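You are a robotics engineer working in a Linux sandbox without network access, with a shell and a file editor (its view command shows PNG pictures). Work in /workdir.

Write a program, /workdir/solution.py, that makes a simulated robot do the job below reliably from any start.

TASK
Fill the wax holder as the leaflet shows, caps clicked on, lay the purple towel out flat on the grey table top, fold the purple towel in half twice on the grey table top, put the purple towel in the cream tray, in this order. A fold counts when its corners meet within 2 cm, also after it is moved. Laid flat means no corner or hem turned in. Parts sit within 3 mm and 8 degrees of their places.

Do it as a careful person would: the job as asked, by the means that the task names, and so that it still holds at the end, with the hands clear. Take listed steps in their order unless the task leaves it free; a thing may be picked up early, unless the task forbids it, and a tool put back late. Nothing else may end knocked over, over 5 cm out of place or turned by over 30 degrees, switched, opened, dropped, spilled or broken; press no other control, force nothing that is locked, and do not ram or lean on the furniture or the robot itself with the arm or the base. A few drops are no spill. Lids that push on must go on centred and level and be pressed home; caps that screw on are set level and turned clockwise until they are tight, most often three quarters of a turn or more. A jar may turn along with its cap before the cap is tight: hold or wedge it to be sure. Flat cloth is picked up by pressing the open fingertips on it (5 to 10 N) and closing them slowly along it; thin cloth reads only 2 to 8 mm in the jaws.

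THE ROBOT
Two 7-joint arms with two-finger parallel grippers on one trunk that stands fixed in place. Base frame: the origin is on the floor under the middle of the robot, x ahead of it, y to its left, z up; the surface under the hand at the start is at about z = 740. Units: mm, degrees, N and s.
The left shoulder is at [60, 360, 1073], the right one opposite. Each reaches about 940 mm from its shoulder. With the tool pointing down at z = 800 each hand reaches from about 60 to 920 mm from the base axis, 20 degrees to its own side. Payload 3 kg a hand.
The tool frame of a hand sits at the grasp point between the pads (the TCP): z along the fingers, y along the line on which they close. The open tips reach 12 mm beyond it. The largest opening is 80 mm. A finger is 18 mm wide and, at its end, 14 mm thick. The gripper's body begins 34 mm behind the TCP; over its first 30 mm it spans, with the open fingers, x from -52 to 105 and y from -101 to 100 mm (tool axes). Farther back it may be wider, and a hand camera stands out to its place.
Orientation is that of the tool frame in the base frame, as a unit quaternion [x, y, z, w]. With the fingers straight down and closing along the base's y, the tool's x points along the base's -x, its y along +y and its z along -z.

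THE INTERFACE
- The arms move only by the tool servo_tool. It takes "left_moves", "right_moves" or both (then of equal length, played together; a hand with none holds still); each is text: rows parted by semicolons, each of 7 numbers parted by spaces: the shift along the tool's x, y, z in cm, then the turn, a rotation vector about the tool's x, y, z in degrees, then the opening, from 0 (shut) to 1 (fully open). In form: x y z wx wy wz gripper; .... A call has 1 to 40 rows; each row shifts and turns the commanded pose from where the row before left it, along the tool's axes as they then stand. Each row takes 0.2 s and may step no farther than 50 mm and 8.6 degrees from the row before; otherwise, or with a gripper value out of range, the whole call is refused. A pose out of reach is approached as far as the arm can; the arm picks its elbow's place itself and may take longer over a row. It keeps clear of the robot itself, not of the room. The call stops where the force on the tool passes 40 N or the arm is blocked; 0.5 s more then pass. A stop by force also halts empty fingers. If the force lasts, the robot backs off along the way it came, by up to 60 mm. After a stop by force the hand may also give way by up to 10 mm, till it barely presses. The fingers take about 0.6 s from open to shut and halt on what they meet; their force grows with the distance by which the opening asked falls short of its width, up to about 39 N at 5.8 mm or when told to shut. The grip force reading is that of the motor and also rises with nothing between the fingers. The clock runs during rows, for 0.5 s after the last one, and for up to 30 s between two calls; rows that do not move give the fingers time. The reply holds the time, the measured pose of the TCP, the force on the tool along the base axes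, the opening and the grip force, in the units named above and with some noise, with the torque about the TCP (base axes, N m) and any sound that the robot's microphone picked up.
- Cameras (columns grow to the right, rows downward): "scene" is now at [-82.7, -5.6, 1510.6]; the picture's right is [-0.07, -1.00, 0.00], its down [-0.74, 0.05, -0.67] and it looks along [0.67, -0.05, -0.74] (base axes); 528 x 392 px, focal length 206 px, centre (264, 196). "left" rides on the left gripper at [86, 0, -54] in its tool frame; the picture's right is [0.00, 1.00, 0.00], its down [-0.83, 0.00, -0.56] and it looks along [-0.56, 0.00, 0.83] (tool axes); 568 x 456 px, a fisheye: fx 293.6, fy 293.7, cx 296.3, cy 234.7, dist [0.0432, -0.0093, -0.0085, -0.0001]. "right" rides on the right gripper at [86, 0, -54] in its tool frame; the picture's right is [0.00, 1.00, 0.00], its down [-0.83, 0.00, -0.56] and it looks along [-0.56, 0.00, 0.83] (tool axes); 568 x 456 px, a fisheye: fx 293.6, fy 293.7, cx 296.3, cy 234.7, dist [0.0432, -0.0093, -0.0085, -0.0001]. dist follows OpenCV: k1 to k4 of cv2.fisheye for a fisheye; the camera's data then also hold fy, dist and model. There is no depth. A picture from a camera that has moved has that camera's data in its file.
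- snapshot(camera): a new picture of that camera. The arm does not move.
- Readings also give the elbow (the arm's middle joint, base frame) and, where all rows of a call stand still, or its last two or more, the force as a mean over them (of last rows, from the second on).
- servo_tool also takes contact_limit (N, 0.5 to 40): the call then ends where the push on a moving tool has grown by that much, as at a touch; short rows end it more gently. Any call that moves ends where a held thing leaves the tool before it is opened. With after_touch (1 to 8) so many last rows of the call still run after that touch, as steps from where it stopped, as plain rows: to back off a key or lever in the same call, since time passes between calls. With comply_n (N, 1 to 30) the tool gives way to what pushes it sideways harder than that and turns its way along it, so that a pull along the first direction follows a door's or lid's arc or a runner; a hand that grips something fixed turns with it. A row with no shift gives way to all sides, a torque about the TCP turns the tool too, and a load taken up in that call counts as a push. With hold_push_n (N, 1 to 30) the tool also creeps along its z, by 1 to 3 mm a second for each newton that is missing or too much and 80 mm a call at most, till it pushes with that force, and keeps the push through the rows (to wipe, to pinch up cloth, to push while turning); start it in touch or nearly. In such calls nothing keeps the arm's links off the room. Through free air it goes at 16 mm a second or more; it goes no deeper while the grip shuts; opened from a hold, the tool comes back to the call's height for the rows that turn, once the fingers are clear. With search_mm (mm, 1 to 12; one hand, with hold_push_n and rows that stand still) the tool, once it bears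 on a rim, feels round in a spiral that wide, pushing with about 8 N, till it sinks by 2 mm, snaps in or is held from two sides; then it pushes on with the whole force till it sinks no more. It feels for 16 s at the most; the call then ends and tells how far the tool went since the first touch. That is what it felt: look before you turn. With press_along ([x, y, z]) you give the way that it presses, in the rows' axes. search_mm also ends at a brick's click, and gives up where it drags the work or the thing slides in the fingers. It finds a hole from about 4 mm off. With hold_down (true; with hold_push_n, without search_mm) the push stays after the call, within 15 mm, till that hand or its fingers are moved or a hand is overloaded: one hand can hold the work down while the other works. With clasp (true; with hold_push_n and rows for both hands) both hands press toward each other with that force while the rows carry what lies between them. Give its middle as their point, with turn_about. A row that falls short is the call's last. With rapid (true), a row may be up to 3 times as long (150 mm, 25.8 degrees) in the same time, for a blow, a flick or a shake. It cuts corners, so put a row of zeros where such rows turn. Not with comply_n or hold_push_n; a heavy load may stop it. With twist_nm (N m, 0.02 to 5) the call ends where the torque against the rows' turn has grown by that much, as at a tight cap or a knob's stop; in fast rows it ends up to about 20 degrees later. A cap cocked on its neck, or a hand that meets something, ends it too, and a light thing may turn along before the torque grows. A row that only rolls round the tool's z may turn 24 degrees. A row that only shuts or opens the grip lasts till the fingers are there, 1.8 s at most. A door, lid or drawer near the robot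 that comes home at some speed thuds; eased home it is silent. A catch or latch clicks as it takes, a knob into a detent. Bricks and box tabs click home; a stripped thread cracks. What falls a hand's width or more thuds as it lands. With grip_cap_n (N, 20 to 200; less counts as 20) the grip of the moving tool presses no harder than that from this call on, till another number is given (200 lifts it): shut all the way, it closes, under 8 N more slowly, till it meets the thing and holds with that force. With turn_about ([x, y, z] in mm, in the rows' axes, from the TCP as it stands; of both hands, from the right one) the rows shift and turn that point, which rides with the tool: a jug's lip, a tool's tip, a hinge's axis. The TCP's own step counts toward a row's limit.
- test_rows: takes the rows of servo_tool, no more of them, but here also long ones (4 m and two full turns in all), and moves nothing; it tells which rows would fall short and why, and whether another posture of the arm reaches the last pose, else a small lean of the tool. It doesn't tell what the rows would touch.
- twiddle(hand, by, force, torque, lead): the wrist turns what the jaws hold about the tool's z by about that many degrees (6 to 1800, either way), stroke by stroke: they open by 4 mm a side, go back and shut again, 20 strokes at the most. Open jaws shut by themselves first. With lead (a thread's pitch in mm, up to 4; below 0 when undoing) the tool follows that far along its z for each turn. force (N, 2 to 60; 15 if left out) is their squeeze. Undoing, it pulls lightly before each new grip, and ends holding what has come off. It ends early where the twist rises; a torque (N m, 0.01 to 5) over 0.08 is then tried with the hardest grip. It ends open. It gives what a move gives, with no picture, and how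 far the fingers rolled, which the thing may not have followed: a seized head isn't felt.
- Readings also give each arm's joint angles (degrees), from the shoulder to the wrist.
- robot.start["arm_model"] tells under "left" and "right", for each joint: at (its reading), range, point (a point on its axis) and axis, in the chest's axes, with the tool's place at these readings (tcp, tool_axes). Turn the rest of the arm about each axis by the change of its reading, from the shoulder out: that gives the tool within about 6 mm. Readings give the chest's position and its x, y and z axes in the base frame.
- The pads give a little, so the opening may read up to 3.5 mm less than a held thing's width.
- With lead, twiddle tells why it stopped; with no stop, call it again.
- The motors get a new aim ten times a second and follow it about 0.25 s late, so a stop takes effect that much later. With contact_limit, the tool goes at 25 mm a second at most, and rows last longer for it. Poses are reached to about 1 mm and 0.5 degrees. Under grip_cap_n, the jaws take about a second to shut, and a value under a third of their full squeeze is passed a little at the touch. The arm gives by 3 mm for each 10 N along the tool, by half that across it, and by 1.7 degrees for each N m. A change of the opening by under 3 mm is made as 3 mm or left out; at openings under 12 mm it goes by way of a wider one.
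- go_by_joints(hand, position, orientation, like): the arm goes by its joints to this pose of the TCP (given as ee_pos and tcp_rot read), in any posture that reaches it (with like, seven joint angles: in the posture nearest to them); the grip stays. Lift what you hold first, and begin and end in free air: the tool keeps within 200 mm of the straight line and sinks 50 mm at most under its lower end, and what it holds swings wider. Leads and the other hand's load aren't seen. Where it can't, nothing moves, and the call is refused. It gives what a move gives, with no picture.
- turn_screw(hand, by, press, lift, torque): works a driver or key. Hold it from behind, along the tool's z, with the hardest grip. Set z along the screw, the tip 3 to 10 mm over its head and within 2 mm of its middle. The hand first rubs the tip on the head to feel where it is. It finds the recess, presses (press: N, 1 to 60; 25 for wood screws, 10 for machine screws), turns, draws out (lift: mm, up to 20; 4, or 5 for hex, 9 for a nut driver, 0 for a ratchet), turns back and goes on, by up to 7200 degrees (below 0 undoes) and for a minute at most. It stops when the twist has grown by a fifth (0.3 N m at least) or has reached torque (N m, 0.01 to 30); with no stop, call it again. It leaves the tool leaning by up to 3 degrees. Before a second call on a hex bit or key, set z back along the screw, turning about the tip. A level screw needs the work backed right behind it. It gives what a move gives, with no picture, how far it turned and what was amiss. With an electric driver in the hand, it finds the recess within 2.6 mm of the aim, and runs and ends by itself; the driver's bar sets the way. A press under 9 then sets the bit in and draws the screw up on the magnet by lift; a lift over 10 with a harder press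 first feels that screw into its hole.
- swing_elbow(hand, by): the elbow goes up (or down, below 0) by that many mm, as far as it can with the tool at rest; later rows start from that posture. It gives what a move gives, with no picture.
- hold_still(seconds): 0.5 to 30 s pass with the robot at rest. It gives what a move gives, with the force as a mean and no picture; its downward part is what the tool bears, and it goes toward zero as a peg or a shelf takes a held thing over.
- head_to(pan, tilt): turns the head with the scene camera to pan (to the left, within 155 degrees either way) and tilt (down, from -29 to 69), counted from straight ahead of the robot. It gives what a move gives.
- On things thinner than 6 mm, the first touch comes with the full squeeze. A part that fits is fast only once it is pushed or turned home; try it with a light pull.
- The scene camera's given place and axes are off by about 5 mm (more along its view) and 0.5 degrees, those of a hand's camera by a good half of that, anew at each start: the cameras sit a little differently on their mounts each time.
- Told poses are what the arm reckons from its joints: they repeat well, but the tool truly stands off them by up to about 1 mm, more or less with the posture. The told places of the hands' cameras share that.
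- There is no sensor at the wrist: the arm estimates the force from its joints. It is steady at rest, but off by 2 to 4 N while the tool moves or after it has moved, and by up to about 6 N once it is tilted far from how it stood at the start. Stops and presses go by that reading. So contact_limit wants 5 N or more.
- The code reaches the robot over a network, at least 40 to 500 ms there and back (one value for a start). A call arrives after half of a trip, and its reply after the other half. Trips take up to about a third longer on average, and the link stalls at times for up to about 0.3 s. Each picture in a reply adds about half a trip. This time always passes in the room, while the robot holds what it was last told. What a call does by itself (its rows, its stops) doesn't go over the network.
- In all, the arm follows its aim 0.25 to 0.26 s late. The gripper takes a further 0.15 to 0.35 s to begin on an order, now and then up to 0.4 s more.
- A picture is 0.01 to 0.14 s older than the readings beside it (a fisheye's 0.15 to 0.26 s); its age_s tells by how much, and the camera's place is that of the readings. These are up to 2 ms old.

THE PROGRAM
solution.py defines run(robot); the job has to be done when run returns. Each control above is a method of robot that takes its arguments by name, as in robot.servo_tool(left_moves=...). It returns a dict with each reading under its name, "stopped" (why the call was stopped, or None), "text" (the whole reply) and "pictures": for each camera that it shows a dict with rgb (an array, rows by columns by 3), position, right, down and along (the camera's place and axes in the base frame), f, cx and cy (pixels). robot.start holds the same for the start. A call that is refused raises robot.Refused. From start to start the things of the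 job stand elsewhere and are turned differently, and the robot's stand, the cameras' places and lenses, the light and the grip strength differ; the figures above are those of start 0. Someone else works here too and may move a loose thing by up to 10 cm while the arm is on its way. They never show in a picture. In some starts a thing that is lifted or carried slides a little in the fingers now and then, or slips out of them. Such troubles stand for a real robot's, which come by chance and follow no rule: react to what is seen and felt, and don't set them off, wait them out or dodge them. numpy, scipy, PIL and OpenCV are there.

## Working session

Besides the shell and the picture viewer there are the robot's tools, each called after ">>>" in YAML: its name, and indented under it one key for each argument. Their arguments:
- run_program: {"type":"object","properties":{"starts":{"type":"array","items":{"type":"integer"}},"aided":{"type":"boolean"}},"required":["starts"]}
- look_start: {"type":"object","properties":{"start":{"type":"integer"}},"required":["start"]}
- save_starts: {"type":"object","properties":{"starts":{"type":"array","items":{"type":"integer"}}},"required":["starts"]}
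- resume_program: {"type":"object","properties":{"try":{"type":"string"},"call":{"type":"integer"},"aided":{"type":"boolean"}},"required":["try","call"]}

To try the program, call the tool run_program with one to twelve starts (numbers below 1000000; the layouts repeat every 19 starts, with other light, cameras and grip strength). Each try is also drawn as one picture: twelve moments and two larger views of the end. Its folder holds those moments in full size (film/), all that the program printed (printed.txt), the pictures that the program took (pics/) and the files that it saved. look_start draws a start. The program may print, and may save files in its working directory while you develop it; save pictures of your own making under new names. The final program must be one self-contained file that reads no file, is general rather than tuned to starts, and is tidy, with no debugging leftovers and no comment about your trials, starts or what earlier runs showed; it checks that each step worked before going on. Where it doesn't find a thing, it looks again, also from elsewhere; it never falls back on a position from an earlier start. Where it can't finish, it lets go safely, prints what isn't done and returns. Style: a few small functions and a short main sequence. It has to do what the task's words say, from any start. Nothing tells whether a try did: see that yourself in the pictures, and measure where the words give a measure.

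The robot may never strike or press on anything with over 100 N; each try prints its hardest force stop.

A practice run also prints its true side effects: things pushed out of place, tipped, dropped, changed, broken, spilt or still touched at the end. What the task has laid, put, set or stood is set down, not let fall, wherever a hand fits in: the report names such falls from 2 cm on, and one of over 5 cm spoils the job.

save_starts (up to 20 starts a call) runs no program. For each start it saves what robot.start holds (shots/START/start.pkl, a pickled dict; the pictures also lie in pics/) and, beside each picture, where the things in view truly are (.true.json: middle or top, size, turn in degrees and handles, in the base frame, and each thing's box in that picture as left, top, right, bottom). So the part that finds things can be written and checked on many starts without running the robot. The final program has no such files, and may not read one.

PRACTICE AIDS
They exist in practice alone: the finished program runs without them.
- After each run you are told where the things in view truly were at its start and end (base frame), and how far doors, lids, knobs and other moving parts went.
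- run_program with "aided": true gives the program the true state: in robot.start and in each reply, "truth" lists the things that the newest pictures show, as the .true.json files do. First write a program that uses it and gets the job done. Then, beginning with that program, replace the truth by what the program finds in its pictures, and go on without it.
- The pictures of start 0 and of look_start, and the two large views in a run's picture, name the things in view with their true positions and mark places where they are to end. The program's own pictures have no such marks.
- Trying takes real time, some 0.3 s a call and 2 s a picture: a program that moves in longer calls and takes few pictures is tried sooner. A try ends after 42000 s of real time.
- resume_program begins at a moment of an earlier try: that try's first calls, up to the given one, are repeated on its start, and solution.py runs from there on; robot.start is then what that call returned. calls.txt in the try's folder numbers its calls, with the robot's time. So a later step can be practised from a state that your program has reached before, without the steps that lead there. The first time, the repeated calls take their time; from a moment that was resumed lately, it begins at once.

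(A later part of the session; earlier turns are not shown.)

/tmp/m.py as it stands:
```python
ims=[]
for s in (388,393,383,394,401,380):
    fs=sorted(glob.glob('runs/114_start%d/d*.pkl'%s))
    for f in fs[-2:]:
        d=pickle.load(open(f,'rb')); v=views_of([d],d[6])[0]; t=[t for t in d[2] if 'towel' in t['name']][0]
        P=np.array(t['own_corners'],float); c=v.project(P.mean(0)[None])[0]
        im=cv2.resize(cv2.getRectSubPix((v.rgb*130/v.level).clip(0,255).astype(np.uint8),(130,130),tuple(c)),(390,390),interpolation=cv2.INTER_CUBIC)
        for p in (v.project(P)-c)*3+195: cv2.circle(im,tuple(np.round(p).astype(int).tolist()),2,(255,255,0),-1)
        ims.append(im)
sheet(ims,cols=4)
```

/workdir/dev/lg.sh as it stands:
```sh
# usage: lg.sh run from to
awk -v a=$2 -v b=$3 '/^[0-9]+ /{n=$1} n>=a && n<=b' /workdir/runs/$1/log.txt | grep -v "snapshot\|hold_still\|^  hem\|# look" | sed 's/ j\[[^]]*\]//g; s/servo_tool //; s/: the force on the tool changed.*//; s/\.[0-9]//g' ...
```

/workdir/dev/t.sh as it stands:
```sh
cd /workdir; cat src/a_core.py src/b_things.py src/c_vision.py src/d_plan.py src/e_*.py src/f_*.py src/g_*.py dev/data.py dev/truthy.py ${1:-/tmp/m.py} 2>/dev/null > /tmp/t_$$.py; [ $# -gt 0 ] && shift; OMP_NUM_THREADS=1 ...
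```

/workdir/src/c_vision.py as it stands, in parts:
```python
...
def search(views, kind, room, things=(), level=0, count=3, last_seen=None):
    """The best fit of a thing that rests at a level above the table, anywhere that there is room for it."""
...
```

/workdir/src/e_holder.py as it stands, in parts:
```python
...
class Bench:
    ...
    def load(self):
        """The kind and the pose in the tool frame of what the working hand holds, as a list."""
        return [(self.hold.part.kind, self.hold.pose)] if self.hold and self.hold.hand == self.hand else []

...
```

View /workdir/dev/a.png

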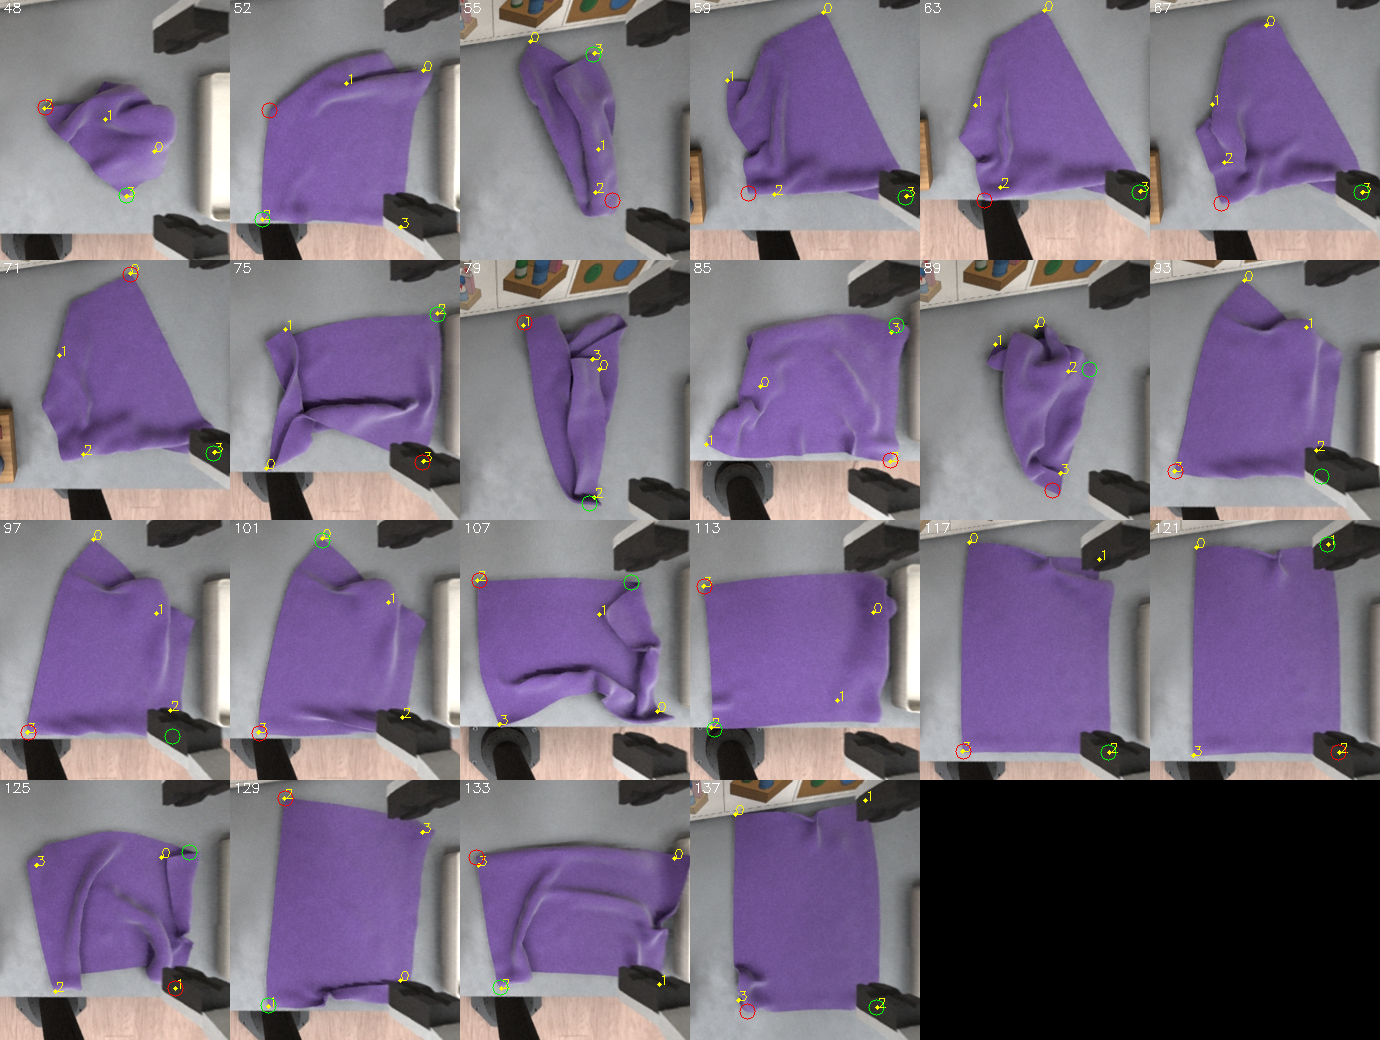

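```bash
cd /workdir && python3 - <<'E'
import glob,re
import numpy as np
N=[]
for f in sorted(glob.glob('runs/11[0-5]_*/log.txt')):
    L=open(f).read().split('\n'); S=[]
    for i,l in enumerate(L):
        if 'lies_flat' in l:
            o=[x for x in L[max(0,i-4):i] if 'OVER' in x][-1]; m=re.search(r'd(\d+) seen (\S+) sides (\S+) area (\S+)',o)
            j=i+1
            while j<len(L) and 'lies_flat' not in L[j] and 'choose_corners' not in L[j]: j+=1
            P=[eval(p) for p in re.findall(r"'(\[[^\]]*\])'",L[j])] if j<len(L) and 'choose' in L[j] else []
            k=j+1
            while k<len(L) and 'lies_flat' not in L[k]: k+=1
            ev=' '.join(re.findall(r"(?:corner can|slipped)",' '.join(L[j:k])))[:10]
            dn=any('draw_nearer' in x and 'True' in x for x in L[i:j])
            S.append((m[1],eval(m[2]),m[3],float(m[4]),'True' in l,P,dn,ev))
    n=0
    for s in S:
        n+=1
        if s[4]: N.append(n); n=0
    for a,b in zip(S,S[1:]):
        if a[3]>0.88 and not a[4]:
            P=np.array(a[5]); w='one' if len(P)<2 else 'LONG' if np.linalg.norm(P[0]-P[1])>340 else 'near' if P[:,0].mean()<np.mean(a[1],0)[0]-70 and not a[6] else 'far'
            print(f[5:8],f[14:17],a[0],'x',a[1][0][0],a[2],a[3],w,'dn'*a[6],a[7],'->',b[3],'FLAT'*b[4])
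print(sorted(N))
E
```

```text
110 350 060 x 509 [275,383,293,404] 0.935 far dn  -> 1.034 FLAT
110 350 108 x 484 [362,290,401,299] 0.917 far  corner can -> 0.318 
110 353 071 x 457 [288,410,293,415] 0.995 near   -> 1.001 FLAT
110 355 061 x 393 [263,410,295,423] 0.963 far dn  -> 1.005 FLAT
110 358 060 x 397 [275,405,296,405] 0.961 far dn  -> 1.007 FLAT
110 359 082 x 285 [264,416,290,426] 0.948 near   -> 1.009 FLAT
110 360 074 x 453 [278,416,292,421] 0.995 near   -> 1.0 FLAT
110 360 116 x 467 [274,416,296,417] 0.978 far dn  -> 1.026 FLAT
112 362 078 x 497 [287,335,293,410] 0.893 far   -> 0.896 
112 362 082 x 485 [258,415,294,359] 0.896 far dn  -> 1.011 FLAT
112 365 071 x 451 [269,417,296,420] 0.981 far dn  -> 1.026 FLAT
112 366 064 x 364 [284,403,293,412] 0.975 far dn  -> 1.008 FLAT
112 367 099 x 303 [277,414,291,423] 0.992 near   -> 0.994 FLAT
112 369 064 x 496 [289,412,293,404] 0.991 near   -> 0.996 FLAT
112 369 096 x 499 [287,416,294,403] 0.99 far dn  -> 0.714 
112 371 059 x 407 [275,415,296,418] 0.993 far dn  -> 0.99 
112 371 065 x 382 [284,414,295,410] 0.99 far dn  -> 1.028 FLAT
112 372 145 x 451 [287,416,292,414] 0.991 near   -> 1.008 FLAT
114 380 060 x 408 [275,407,296,406] 0.977 far dn  -> 1.024 FLAT
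114 382 052 x 251 [266,412,295,424] 0.968 near   -> 0.98 
114 382 056 x 271 [282,405,294,410] 0.98 far dn  -> 0.991 FLAT
114 389 107 x 491 [270,410,291,409] 0.971 far dn  -> 0.791 
114 401 063 x 265 [260,411,295,421] 0.965 far dn  -> 1.031 FLAT
115 393 144 x 396 [274,412,297,369] 0.932 far dn  -> 1.022 FLAT
115 403 063 x 443 [259,415,296,423] 0.958 far dn  -> 1.026 FLAT
115 404 052 x 368 [283,414,294,415] 0.996 near   -> 1.001 FLAT
115 404 116 x 364 [283,391,296,412] 0.957 far dn  -> 1.012 FLAT
115 405 086 x 281 [285,406,271,419] 0.95 near   -> 1.022 FLAT
115 405 173 x 273 [395,290,386,278] 0.924 far  corner can -> 0.337 
115 405 198 x 312 [285,410,297,415] 0.974 far   -> 0.864 
115 405 261 x 270 [352,289,400,297] 0.922 far  corner can -> 0.913 
115 405 266 x 266 [375,258,399,300] 0.913 LONG   -> 0.853 
115 405 276 x 304 [280,412,296,415] 0.985 far dn  -> 0.993 FLAT
115 406 082 x 566 [284,402,288,387] 0.925 near   -> 1.006 FLAT
115 408 117 x 458 [296,390,265,419] 0.953 near   -> 0.973 
115 408 121 x 452 [294,414,272,419] 0.973 LONG   -> 0.688 
115 408 129 x 451 [283,374,291,417] 0.927 LONG   -> 0.775 
115 409 197 x 401 [296,419,294,420] 1.013 near   -> 1.018 FLAT
115 409 262 x 396 [258,366,286,420] 0.894 near   -> 1.0 FLAT
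115 410 115 x 454 [288,419,294,418] 0.999 near   -> 1.012 FLAT
115 413 052 x 432 [285,382,294,386] 0.917 far dn  -> 1.02 FLAT
[1, 1, 2, 2, 2, 2, 2, 2, 2, 2, 2, 2, 2, 2, 3, 3, 3, 3, 3, 3, 3, 3, 3, 3, 3, 3, 3, 3, 3, 3, 4, 4, 4, 4, 4, 4, 5, 5, 5, 5, 5, 5, 5, 6, 6, 6, 6, 7, 7, 7, 7, 7, 8, 8, 8, 8, 9, 9, 9, 10, 10, 12, 14, 19]
```

```bash
cd /workdir && python3 - <<'E'
import glob,pickle,numpy as np
for r in sorted(glob.glob('runs/115_*')):
    last={}; out=[]
    for f in sorted(glob.glob(r+'/d*.pkl')):
        d=pickle.load(open(f,'rb'))
        for t in d[2]:
            if t['name'] in ('cream tray','waxing leaflet','wooden holder') and 'centre' in t:
                c=np.array(t['centre'][:2]); 
                if t['name'] in last and np.linalg.norm(c-last[t['name']])>9: out.append((f[-7:-4],t['name'][:5],(c-last[t['name']]).tolist()))
                last[t['name']]=c
    print(r,out)
E
```

```text
runs/115_start392 []
runs/115_start393 []
runs/115_start402 []
runs/115_start403 []
runs/115_start404 []
runs/115_start405 [('153', 'cream', [0.0, 49.0]), ('157', 'cream', [12.0, 2.0]), ('158', 'cream', [34.0, -1.0]), ('201', 'waxin', [10.0, 5.0]), ('224', 'cream', [-93.0, 31.0]), ('235', 'cream', [-12.0, 11.0])]
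runs/115_start406 []
runs/115_start407 []
runs/115_start408 []
runs/115_start409 []
runs/115_start410 []
runs/115_start413 []
```

```bash
cd /workdir && sh dev/t.sh dev/ovp.py 115_start405 100 240; n=$(grep -n "look d148" runs/115_start405/log.txt | cut -d: -f1); sed -n "$((n-6)),$((n+75))p" runs/115_start405/log.txt | grep -v "snapshot\|hold_still\|test_rows\|go_by" | sed 's/ j\[[^]]*\]//g; s/servo_tool //; s/: the force on the tool changed.*//; s/\.[0-9]//g' | cut -c1-170
```

```text
875 {} | l n18 [479,519,1059] F[0,2,-1] w79/0 t1626 []
878 {} | r n14 [634,-10,840] F[-0,-0,0] w51/0 t1630 []
   # look d148
881 {} | r n3 [632,-9,784] F[-0,-0,0] w51/0 t1633 []
882 {'contact_limit': 10} | r n6 [633,-9,759] F[-3,-2,8] w51/0 t1634 []
883 {'hold_push_n': 7} | r n4 [633,-9,760] F[-2,-1,7] w51/0 t1636 []
884 {} | r n2 [632,-10,757] F[-3,0,6] w51/0 t1637 []
885 {'hold_push_n': 7} | r n4 [632,-9,757] F[-3,-0,6] w51/0 t1638 []
886 {'hold_push_n': 7} | r n1 [633,-8,757] F[-0,0,7] w4/7 t1644 []
887 {} | r n3 [631,-11,776] F[-0,-0,-0] w3/6 t1645 []
888 {} | r n1 [631,-11,776] F[-0,-0,0] w3/5 t1646 []
   # pinch 26s True
889 {} | r n2 [618,-9,805] F[0,-1,-0] w3/5 t1647 []
892 {} | l n23 [379,26,840] F[1,0,1] w51/0 t1652 []
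   # look d149
895 {} | l n3 [378,29,785] F[1,0,-0] w51/0 t1655 []
896 {'contact_limit': 10} | l n7 [379,30,758] F[0,2,3] w51/0 t1657 ["stopped in row 7 (left hand)
897 {'hold_push_n': 7} | l n4 [380,29,757] F[-0,3,7] w51/0 t1659 []
898 {'hold_push_n': 7} | l n1 [380,29,757] F[0,1,7] w4/40 t1662 []
899 {} | l n3 [378,30,776] F[2,0,-1] w4/41 t1663 []
900 {} | l n1 [378,30,776] F[2,0,-1] w4/40 t1664 []
   # pinch 22s True
   # take_corners 70s None
901 {} | l n16 [431,85,1040] F[1,1,-0] w3/41 | r n16 [569,-46,1039] F[-0,0,-1] w3/5 t1668 []
902 {} | l n9 [502,122,1179] F[0,0,-2] w3/40 | r n9 [502,-66,1180] F[-0,0,-0] w3/5 t1670 []
903 {'contact_limit': 5} | l n26 [503,171,1180] F[1,0,-0] w3/41 | r n26 [501,-118,1180] F[0,1,0] w3/5 t1676 []
   # hang 29s 2840353324287524
904 {} | l n40 [505,169,967] F[3,0,-0] w3/41 | r n40 [507,-114,967] F[-1,0,0] w3/5 t1685 []
905 {} | l n19 [342,170,768] F[1,0,0] w3/40 | r n19 [342,-115,768] F[-0,0,0] w3/5 t1689 []
   # REL d149 [('[342,170,768]', 3), ('[342,-116,768]', 3)]
906 {} | l n11 [289,170,852] F[2,1,-0] w25/0 | r n11 [288,-114,852] F[-1,-0,-0] w25/0 t1692 []
907 {} | l n10 [505,136,1000] F[1,0,0] w79/0 | r n10 [505,-82,999] F[-0,1,-0] w79/0 t1695 []
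   # look d150
   # look d151
   # OVER d151 seen [[325,202],[313,-144],[610,-169],[615,132]] sides [346,298,301,299] area 052 own [[607,-170,743],[319,-145,752],[309,177,743],[568,40,758]] open 05 ga
   # lies_flat 0s False
   # draw_nearer 0s False
   # choose_corners 0s [('right', '10', '[606,-168]', '-52', -1), ('left', '8', '[315,-143]', '-138', 1)]
912 {} | l n18 [482,520,1061] F[1,0,-0] w79/0 t1703 []
915 {} | r n18 [585,-150,840] F[-0,-0,0] w51/0 t1710 []
   # look d152
918 {} | r n3 [584,-149,784] F[-0,0,-0] w51/0 t1713 []
919 {'contact_limit': 10} | r n6 [584,-148,780] F[0,0,0] w51/0 t1714 ["stopped in row 3 (right hand)
920 {'hold_push_n': 7} | r n4 [584,-148,779] F[-1,0,6] w51/0 t1715 []
921 {} | r n6 [586,-150,785] F[-7,-7,34] w50/0 t1717 []
922 {'hold_push_n': 7} | r n4 [585,-152,786] F[0,0,9] w51/0 t1718 []
923 {'hold_push_n': 7} | r n1 [584,-153,781] F[-1,-1,-0] w0/29 t1720 []
924 {} | r n3 [584,-149,803] F[-0,-0,-0] w0/29 t1721 []
925 {} | r n1 [584,-148,802] F[0,0,-0] w0/29 t1722 []
   # REL d152 [('[585,-149,803]', 0)]
926 {} | r n9 [585,-149,887] F[-0,-1,-1] w51/0 t1725 []
   # pinch 15s None
928 {} | r n7 [584,-148,840] F[-0,-0,-0] w51/0 t1727 []
   # look d153
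   # take_corners RAISED Surprise("the towel's corner can't be taken")
931 {} | l n17 [466,127,1000] F[1,0,-1] w79/0 | r n17 [465,-93,1000] F[-0,0,-0] w79/0 t1733 []
   # look d154
   # look d155
   # OVER d155 seen [[325,201],[320,-146],[618,-139],[612,136]] sides [347,298,275,294] area 068 own [[609,-166,743],[317,-148,750],[309,177,743],[568,40,758]] open 05 ga
```

View /workdir/dev/a.png

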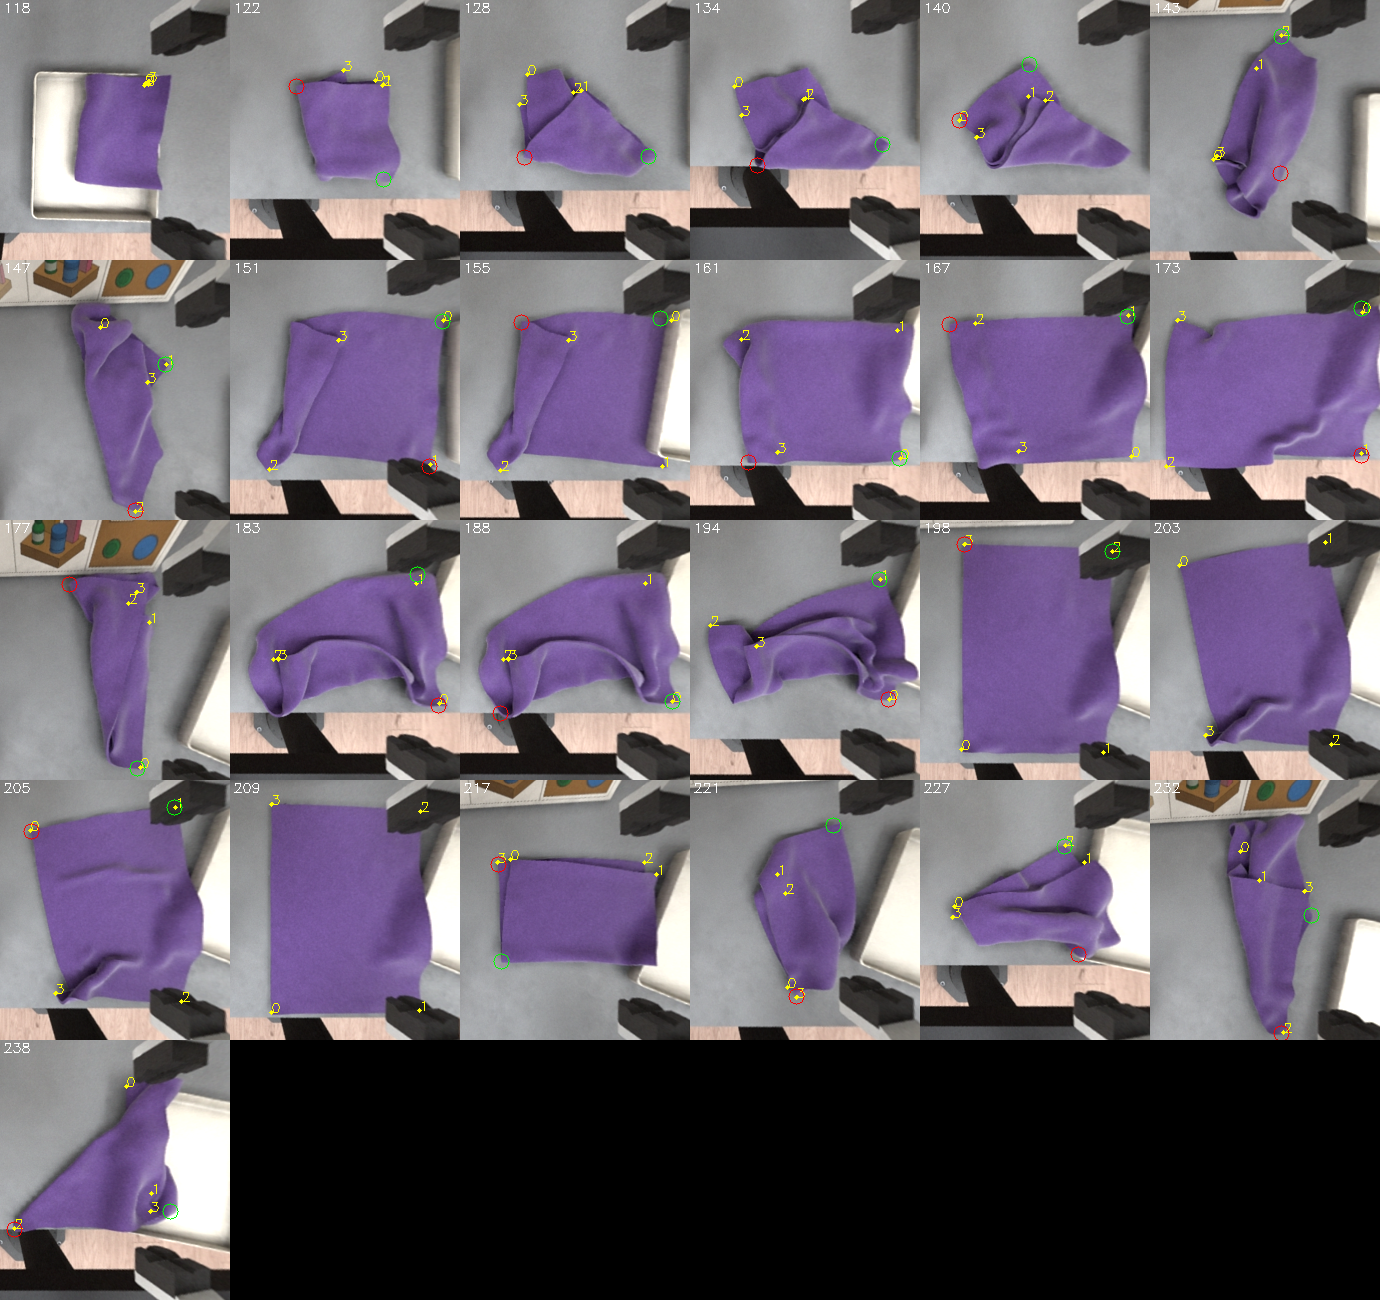

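```bash
cd /workdir && python3 - <<'E'
import glob,re
for f in sorted(glob.glob('runs/11[0-5]_*/log.txt')):
    L=open(f).read().split('\n'); P=open(f[:-7]+'printed.txt').read()
    for m in re.finditer(r' square ib,it,ot (\S+) max \d+ (\S+) .*\n gather at call (\d+)\n \S+ ib,it,ot (\S+) max (\d+) (\S+) (.*)',P):
        n=int(m[3]); rows=[l for l in L if re.match(r'\d+ ',l) and n<int(l.split()[0])<=n+16 and '| r' in l]
        w=[re.search(r'\[[-\d.]+,[-\d.]+,([\d.]+)\] F\S+ w([\d.]+)',l).groups() for l in rows]
        print(f[5:8],f[14:17],m[1],m[2],' '.join('%.0f/%.1f'%(float(a),float(b)) for a,b in w[3:9] if float(b)<70 or 1).replace('/79.9','').replace('/80.0',''),'=>',m[4],m[5],m[6])
E
```

```text
110 351 [[7,-4],[7,-11],[1,-6]] z0,7,36 761/79.7 762/14.6 762/14.6 828/14.0 776/14.0 772/14.0 => [[5,0],[14,-5],[-1,3]] 17 z5,5,28
110 353 [[1,-9],[8,-11],[-4,-1]] z5,4,29 761 762/14.3 762/14.3 830/13.3 776/13.3 775/13.3 => [[-1,3],[10,4],[-5,13]] 17 z5,8,19
110 358 [[5,0],[10,-11],[-1,-4]] z9,6,31 760 763/12.7 763/12.7 827/11.8 777/11.8 775/11.8 => [[1,12],[12,10],[-6,16]] 19 z2,4,22
110 359 [[3,-3],[8,-7],[-4,-4]] z6,7,38 760 761/15.1 761/15.1 828/13.4 777/13.2 774/13.2 => [[3,7],[17,6],[-5,16]] 24 z5,3,25
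110 360 [[8,-12],[8,-13],[-3,2]] z4,10,23 760/79.4 761/12.0 761/12.0 828/11.3 777/11.2 772/11.2 => [[9,-8],[13,-9],[0,5]] 19 z4,9,13
112 362 [[5,-9],[9,-13],[-10,-3]] z4,13,33 760 760/14.5 760/14.5 829/13.6 777/13.3 775/13.3 => [[9,-2],[17,-4],[-3,7]] 23 z4,8,24
112 365 [[0,4],[0,-1],[-13,5]] z5,12,39 760/78.8 761/15.6 761/15.6 830/14.0 777/13.7 776/13.7 => [[4,5],[9,1],[-19,10]] 29 z8,11,24
112 366 [[9,-5],[13,-7],[5,-7]] z0,4,37 761/77.6 762/12.9 762/12.9 829/11.5 777/11.5 774/11.5 => [[14,-2],[18,-2],[7,8]] 18 z1,6,23
112 367 [[3,-3],[8,-7],[-3,-6]] z5,6,38 760/80.1 761/13.2 761/13.2 828/12.0 776/12.0 772/12.0 => [[12,10],[22,9],[0,10]] 24 z1,2,23
112 368 [[8,-7],[8,-7],[2,-4]] z3,9,31 761/79.5 763/13.2 763/12.9 827/11.7 777/11.7 776/11.7 => [[4,1],[11,4],[-5,9]] 17 z5,9,19
112 369 [[4,-9],[6,-3],[-6,-1]] z5,9,25 761/78.0 762/14.0 762/13.8 826/12.7 776/12.7 775/12.7 => [[-4,8],[6,7],[-13,19]] 23 z2,5,16
112 371 [[-1,-2],[8,-13],[-7,-7]] z6,15,23 761/78.8 763/14.4 762/14.4 830/13.6 776/13.6 774/13.6 => [[1,-10],[17,-15],[1,-21]] 23 z6,14,19
112 372 [[4,-7],[3,-4],[-17,1]] z7,17,24 760/78.3 762/14.7 761/14.7 828/13.9 777/13.7 776/13.7 => [[17,-7],[13,-8],[-6,-9]] 23 z0,9,24
112 379 [[9,-5],[9,-10],[3,-7]] z7,12,26 761/78.0 762/15.2 762/15.2 827/14.0 777/14.0 774/14.0 => [[-2,-1],[7,-6],[-8,1]] 17 z6,11,19
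114 380 [[7,-7],[7,-14],[-6,1]] z3,8,24 760/79.0 760/13.0 761/13.0 828/12.1 777/12.1 773/12.1 => [[5,-6],[12,-7],[-8,8]] 25 z6,13,16
114 382 [[3,-8],[8,-13],[0,-6]] z3,3,32 761/78.3 762/13.2 762/13.2 831/12.0 777/11.6 773/11.6 => [[7,0],[15,2],[-5,12]] 22 z4,7,24
114 383 [[8,-2],[8,-3],[-6,2]] z1,8,34 761/79.1 762/14.3 762/14.3 829/13.3 776/13.3 775/13.3 => [[9,-6],[18,-6],[-8,8]] 30 z2,4,22
114 388 [[2,-10],[7,-2],[-4,-2]] z4,6,38 760/78.0 763/14.0 763/14.0 824/12.9 812/12.9 780 => [[8,-7],[20,-4],[6,-42]] 42 z1,5,36
114 389 [[7,-4],[11,-9],[-3,-9]] z8,8,30 760/78.0 761/15.6 761/15.6 828/14.4 777/14.4 772/14.4 => [[10,-10],[21,-11],[4,-12]] 24 z4,6,22
114 393 [[7,-6],[7,-6],[-9,4]] z3,9,34 760/79.0 762/14.4 762/14.4 829/13.9 777/13.9 773/13.9 => [[2,4],[11,-1],[-15,13]] 30 z6,8,23
114 394 [[4,-3],[8,-12],[8,-4]] z10,0,29 760/79.5 762/14.0 762/14.0 828/12.9 777/12.6 775/12.6 => [[2,1],[18,-2],[5,6]] 18 z5,1,26
114 396 [[6,-2],[11,-7],[1,-13]] z6,6,38 761 760/18.4 760/18.3 828/17.3 777/17.2 773/17.1 => [[8,-5],[17,-4],[1,-11]] 17 z2,5,26
114 401 [[1,-10],[6,-9],[-6,-5]] z5,7,42 761/77.5 762/12.0 762/12.0 830/10.8 776/10.3 776/10.3 => [[5,0],[18,3],[-3,13]] 23 z5,6,22
115 392 [[5,-11],[5,-9],[0,-4]] z4,10,40 760/78.9 762/15.7 762/15.7 829/13.6 776/13.6 774/13.6 => [[0,5],[9,10],[-5,17]] 18 z5,9,17
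115 392 [[8,-13],[9,-17],[3,-5]] z3,9,27 761/79.5 761/15.4 761/15.4 828/13.9 777/13.9 773/13.9 => [[14,-4],[21,-4],[11,8]] 22 z1,6,12
115 393 [[11,-5],[14,-8],[1,-5]] z6,11,24 761/79.2 763/17.3 762/17.3 829/16.0 777/15.6 774/15.6 => [[4,6],[8,4],[-6,9]] 15 z4,9,25
115 393 [[5,-9],[10,-16],[1,-2]] z7,11,31 761/79.6 762/14.8 762/15.0 829/13.9 777/13.7 774/13.7 => [[-4,34],[9,37],[-8,45]] 46 z3,21,25
115 402 [[9,-10],[10,-9],[7,-5]] z3,8,42 760/79.8 761/14.3 760/14.5 826/12.7 777/12.4 772/12.2 => [[5,3],[15,0],[6,13]] 16 z6,9,21
115 403 [[5,-3],[5,-9],[-8,0]] z5,10,30 760/79.8 761/12.9 761/12.9 828/12.2 777/11.8 772/11.8 => [[4,2],[9,2],[-6,10]] 17 z5,11,17
115 403 [[3,-7],[8,-4],[4,1]] z5,4,24 759/79.8 761/14.4 761/14.4 828/13.7 776/13.7 772/13.7 => [[11,-9],[27,-9],[9,-10]] 29 z3,3,20
115 403 [[1,-7],[7,-12],[4,-5]] z5,0,37 760/79.4 760/13.7 760/13.7 828/12.5 777/12.5 772/12.5 => [[7,-3],[27,-4],[14,5]] 28 z4,2,19
115 404 [[1,-2],[5,1],[-15,5]] z5,9,30 759/79.4 761/14.9 761/14.9 828/13.8 778/13.5 775/13.5 => [[0,0],[11,1],[-16,14]] 30 z6,7,23
115 404 [[2,-3],[8,-1],[6,0]] z6,1,25 760/78.8 762/14.6 762/14.6 829/13.5 778/13.5 774/13.5 => [[11,-3],[24,-14],[9,-7]] 28 z4,0,16
115 404 [[7,-1],[11,-4],[3,-7]] z5,9,29 760/79.7 763/15.9 762/15.9 829/15.1 777/15.1 773/15.1 => [[4,14],[13,15],[-2,11]] 20 z3,8,18
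115 405 [[1,-2],[5,-9],[-8,-1]] z9,13,29 760/79.8 761/12.6 761/12.6 829/11.8 777/11.8 775/11.8 => [[4,-3],[17,-5],[3,-1]] 18 z7,11,20
115 406 [[2,-5],[7,-4],[2,2]] z5,6,31 760/79.6 762/13.3 761/13.3 828/12.6 776/12.2 773/12.2 => [[6,2],[17,3],[1,12]] 18 z5,7,19
115 406 [[5,-14],[4,-11],[-6,-4]] z4,11,38 761 764/12.6 764/12.6 826/11.2 777/11.2 775/11.2 => [[6,-4],[14,0],[-2,8]] 18 z4,7,19
115 406 [[3,-5],[8,-4],[7,-3]] z8,4,28 760/79.6 763/13.7 763/13.7 828/13.0 777/13.0 776/13.0 => [[15,-5],[32,-7],[18,-14]] 33 z5,0,23
115 406 [[11,-12],[11,-15],[6,-13]] z4,10,35 760/79.6 760/16.9 760/16.9 830/15.8 776/15.8 770/15.8 => [[16,-9],[12,-6],[6,-8]] 18 z5,11,21
115 407 [[9,-7],[9,-7],[-9,0]] z1,7,31 760/77.8 761/13.2 761/13.2 829/12.4 777/12.4 775/12.4 => [[11,0],[17,-2],[-10,12]] 30 z3,6,24
115 407 [[6,-8],[6,-3],[-7,-7]] z4,10,33 761/78.6 762/18.1 762/17.8 827/16.2 776/16.2 772/16.2 => [[11,-10],[17,-8],[-1,-12]] 19 z6,11,24
115 409 [[11,-10],[14,-10],[5,-8]] z4,9,20 760/77.5 762/14.3 762/14.3 837/13.3 777/13.3 776/13.3 => [[2,10],[6,8],[-5,9]] 11 z3,8,20
115 409 [[3,-10],[7,-17],[4,-5]] z7,4,29 760/79.4 761/13.3 761/13.3 828/12.4 777/12.4 775/12.4 => [[1,6],[13,4],[0,16]] 18 z5,5,17
115 409 [[0,-14],[0,-2],[-2,7]] z5,7,34 760 764/13.3 764/13.3 827/12.1 778/12.1 777/12.1 => [[4,-4],[7,10],[-15,25]] 35 z3,2,6
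115 409 [[11,-8],[11,-7],[-2,-1]] z2,9,27 760/79.4 762/13.3 762/13.3 828/11.8 777/11.8 776/11.8 => [[8,1],[13,0],[-6,3]] 19 z4,9,19
115 409 [[0,-10],[0,-1],[-6,3]] z5,10,37 760/79.4 763/14.6 763/14.6 827/13.6 778/13.6 777/13.6 => [[3,-2],[8,3],[-15,7]] 23 z4,9,21
115 410 [[12,-2],[12,-8],[8,-9]] z4,10,34 760 761/14.4 761/14.4 829/12.9 777/12.7 771/12.7 => [[14,-1],[17,-1],[11,-3]] 17 z8,13,25
115 413 [[2,-4],[6,-8],[2,-6]] z5,5,39 760/79.2 761/17.6 761/17.6 830/16.9 776/16.9 772/16.9 => [[4,-3],[21,-7],[11,-13]] 22 z6,2,21
115 413 [[6,-4],[10,-10],[-3,-5]] z9,10,29 760 763/14.8 763/14.8 828/13.0 777/13.0 776/13.0 => [[5,8],[15,4],[-4,10]] 20 z3,9,20
115 413 [[5,-8],[7,-5],[1,-6]] z0,5,30 761/79.2 761/15.1 761/15.1 829/14.0 777/14.0 774/14.0 => [[6,6],[17,16],[2,14]] 23 z3,4,17
115 413 [[3,-4],[8,-4],[2,-9]] z6,9,29 761 760/20.2 760/20.2 829/18.4 776/18.0 771/18.0 => [[13,-6],[21,-5],[8,-8]] 22 z4,8,19
```

```bash
cd /workdir && awk '/^78[4-9] /' runs/114_start388/log.txt | cut -c1-420; awk '/^88[0-5] /' runs/115_start393/log.txt | cut -c1-250; grep "^[0-9]* servo_tool {} | r n40 \[[0-9.]*,-[0-9.]*,8[23]" runs/115_*/log.txt | cut -c1-150 | sed 's/servo_tool {} | //; s/.*start//' | head -30
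```

```text
784 servo_tool {'hold_push_n': 9} | r n4 [725.3,-216.2,760.5] F[-0.8,-0.4,9.3] w78.0/0.2 j[5,53,8,84,-6,52,-75] t1792.3 []
785 servo_tool {'hold_push_n': 9} | r n16 [696.4,-216.2,762.8] F[3.0,2.4,9.6] w14.0/33.2 j[5,52,9,84,-4,61,-75] t1797.3 []
786 servo_tool {} | r n1 [696.4,-216.2,762.8] F[3.0,2.3,9.7] w14.0/33.1 j[5,52,9,84,-4,61,-75] t1798.4 []
787 servo_tool {} | r n40 [680.6,-424.5,824.4] F[1.8,3.0,-2.5] w12.9/28.0 j[-9,33,3,110,-2,37,-94] t1807.4 []
788 servo_tool {'hold_push_n': 5} | r n4 [680.0,-424.5,811.9] F[0.6,2.6,-0.7] w12.9/27.4 j[-9,35,3,110,-3,36,-94] t1809.1 []
789 servo_tool {'hold_push_n': 5} | r n18 [645.0,-425.3,779.9] F[1.8,1.3,3.4] w80.0/0.4 j[-10,34,3,118,-3,28,-95] t1813.7 []
880 servo_tool {'hold_push_n': 9} | r n4 [629.8,-274.9,761.2] F[-4.8,0.4,9.3] w79.6/0.1 j[5,38,3,113,-2,38,-81] t1704.4 []
881 servo_tool {'hold_push_n': 9} | r n16 [600.5,-274.9,761.6] F[1.2,1.3,6.8] w14.8/23.2 j[4,37,4,113,0,47,-81] t1708.4 []
882 servo_tool {} | r n1 [600.5,-274.9,761.8] F[1.1,1.3,6.2] w15.0/21.5 j[4,37,4,113,0,47,-81] t1709.2 []
883 servo_tool {} | r n40 [582.8,-481.1,828.6] F[-2.0,-0.1,0.8] w13.9/18.3 j[-8,22,-5,130,4,29,-105] t1717.8 []
884 servo_tool {} | r n7 [669.5,-481.0,776.7] F[-2.0,-0.6,2.3] w13.7/18.5 j[-8,39,-3,110,4,32,-104] t1719.7 []
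885 servo_tool {'hold_push_n': 5} | r n4 [669.9,-481.3,774.5] F[-0.7,-0.3,4.1] w13.7/18.5 j[-8,39,-3,110,4,32,-104] t1721.1 []
392/log.txt:412 r n40 [480.9,-425.9,828.7] F[-0.7,0.7,-0.7] w13.6/15.5 j[13,10,-20,151,9,20,-105] t696.0 []
392/log.txt:865 r n40 [481.5,-433.9,828.0] F[-0.2,1.3,-0.1] w13.9/18.2 j[12,11,-20,150,10,20,-106] t1516.5 []
393/log.txt:493 r n40 [583.3,-474.2,829.2] F[-1.4,0.1,0.5] w16.0/20.8 j[-7,22,-5,130,4,28,-105] t936.9 []
393/log.txt:883 r n40 [582.8,-481.1,828.6] F[-2.0,-0.1,0.8] w13.9/18.3 j[-8,22,-5,130,4,29,-105] t1717.8 []
402/log.txt:346 r n40 [629.5,-375.6,826.3] F[-0.9,-0.1,-2.8] w12.7/21.3 j[-5,26,3,122,-3,32,-89] t602.2 []
403/log.txt:451 r n40 [631.2,-476.6,827.5] F[1.1,-0.2,-2.6] w12.2/33.7 j[-7,28,-4,120,3,33,-103] t901.0 []
403/log.txt:727 r n40 [628.9,-485.7,828.4] F[-1.7,0.4,-0.7] w13.7/35.8 j[-11,28,-1,120,1,32,-101] t1495.3 []
403/log.txt:1159 r n40 [625.1,-495.2,828.0] F[-0.7,1.6,-1.0] w12.5/35.5 j[-11,28,-2,120,1,33,-100] t2379.7 []
404/log.txt:373 r n40 [533.1,-525.8,827.8] F[0.0,-0.2,0.4] w13.8/24.3 j[-6,19,-12,136,9,26,-116] t724.8 []
404/log.txt:867 r n40 [529.5,-533.5,829.0] F[-0.5,-0.2,0.9] w13.5/25.2 j[-6,18,-13,137,9,26,-115] t1749.6 []
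404/log.txt:1484 r n40 [529.0,-538.3,829.4] F[-1.0,-1.2,1.3] w15.1/23.7 j[-7,18,-12,137,8,25,-114] t3040.6 []
405/log.txt:576 r n40 [481.4,-326.3,828.7] F[-1.6,-0.4,-1.2] w11.8/36.7 j[6,9,-2,151,0,20,-85] t1070.5 []
406/log.txt:568 r n40 [682.8,-427.0,828.3] F[-0.1,-1.5,-0.5] w12.6/40.9 j[-12,33,6,110,-6,37,-92] t1189.2 []
406/log.txt:884 r n40 [680.0,-433.7,826.0] F[0.8,-0.4,0.0] w11.2/34.4 j[-12,33,6,110,-6,37,-91] t1876.6 []
406/log.txt:1198 r n40 [677.2,-444.7,827.6] F[0.9,-1.4,-1.2] w13.0/39.4 j[-11,33,4,111,-4,36,-92] t2551.1 []
406/log.txt:1578 r n40 [676.6,-450.3,829.8] F[0.3,-1.9,-1.5] w15.8/34.3 j[-14,33,5,111,-5,37,-91] t3409.5 []
407/log.txt:377 r n40 [681.3,-424.2,828.7] F[-0.8,0.4,-0.6] w12.4/31.8 j[-9,33,4,110,-3,37,-94] t745.4 []
407/log.txt:726 r n40 [680.0,-436.6,827.0] F[0.8,1.8,0.0] w16.2/26.5 j[-10,33,3,110,-2,37,-94] t1497.9 []
409/log.txt:380 r n40 [572.4,-474.2,837.2] F[1.2,0.4,0.3] w13.3/34.7 j[-7,20,-6,132,3,28,-105] t655.8 []
409/log.txt:867 r n40 [581.1,-486.0,828.1] F[0.3,0.8,-0.2] w12.4/35.2 j[-7,22,-6,130,4,28,-105] t1548.7 []
409/log.txt:1380 r n40 [577.0,-496.0,826.7] F[-0.8,1.9,0.3] w12.1/36.5 j[-8,22,-6,130,5,28,-105] t2528.8 []
409/log.txt:1863 r n40 [573.9,-502.4,827.6] F[-0.8,2.1,0.5] w11.8/36.4 j[-8,22,-7,130,5,28,-104] t3432.8 []
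409/log.txt:2238 r n40 [575.1,-509.6,827.0] F[-1.0,1.8,2.5] w13.6/33.1 j[-5,23,-11,129,8,29,-107] t4148.9 []
410/log.txt:598 r n40 [630.5,-324.3,828.8] F[-2.7,-0.3,-1.2] w12.9/16.4 j[-3,26,6,122,-6,32,-83] t1219.8 []
413/log.txt:389 r n40 [632.6,-374.2,829.6] F[-0.3,-0.3,-1.8] w16.9/22.6 j[-5,26,4,122,-4,32,-89] t760.2 []
413/log.txt:700 r n40 [629.2,-384.0,828.5] F[-0.2,0.4,-0.1] w13.0/17.8 j[-6,26,4,123,-4,32,-88] t1451.7 []
413/log.txt:1006 r n40 [628.5,-389.0,829.0] F[0.8,0.2,0.9] w14.0/22.8 j[-7,26,4,123,-3,32,-88] t2114.6 []
413/log.txt:1354 r n40 [624.7,-401.7,829.2] F[1.4,0.6,0.6] w18.4/20.4 j[-6,25,2,124,-2,31,-88] t2848.2 []
```

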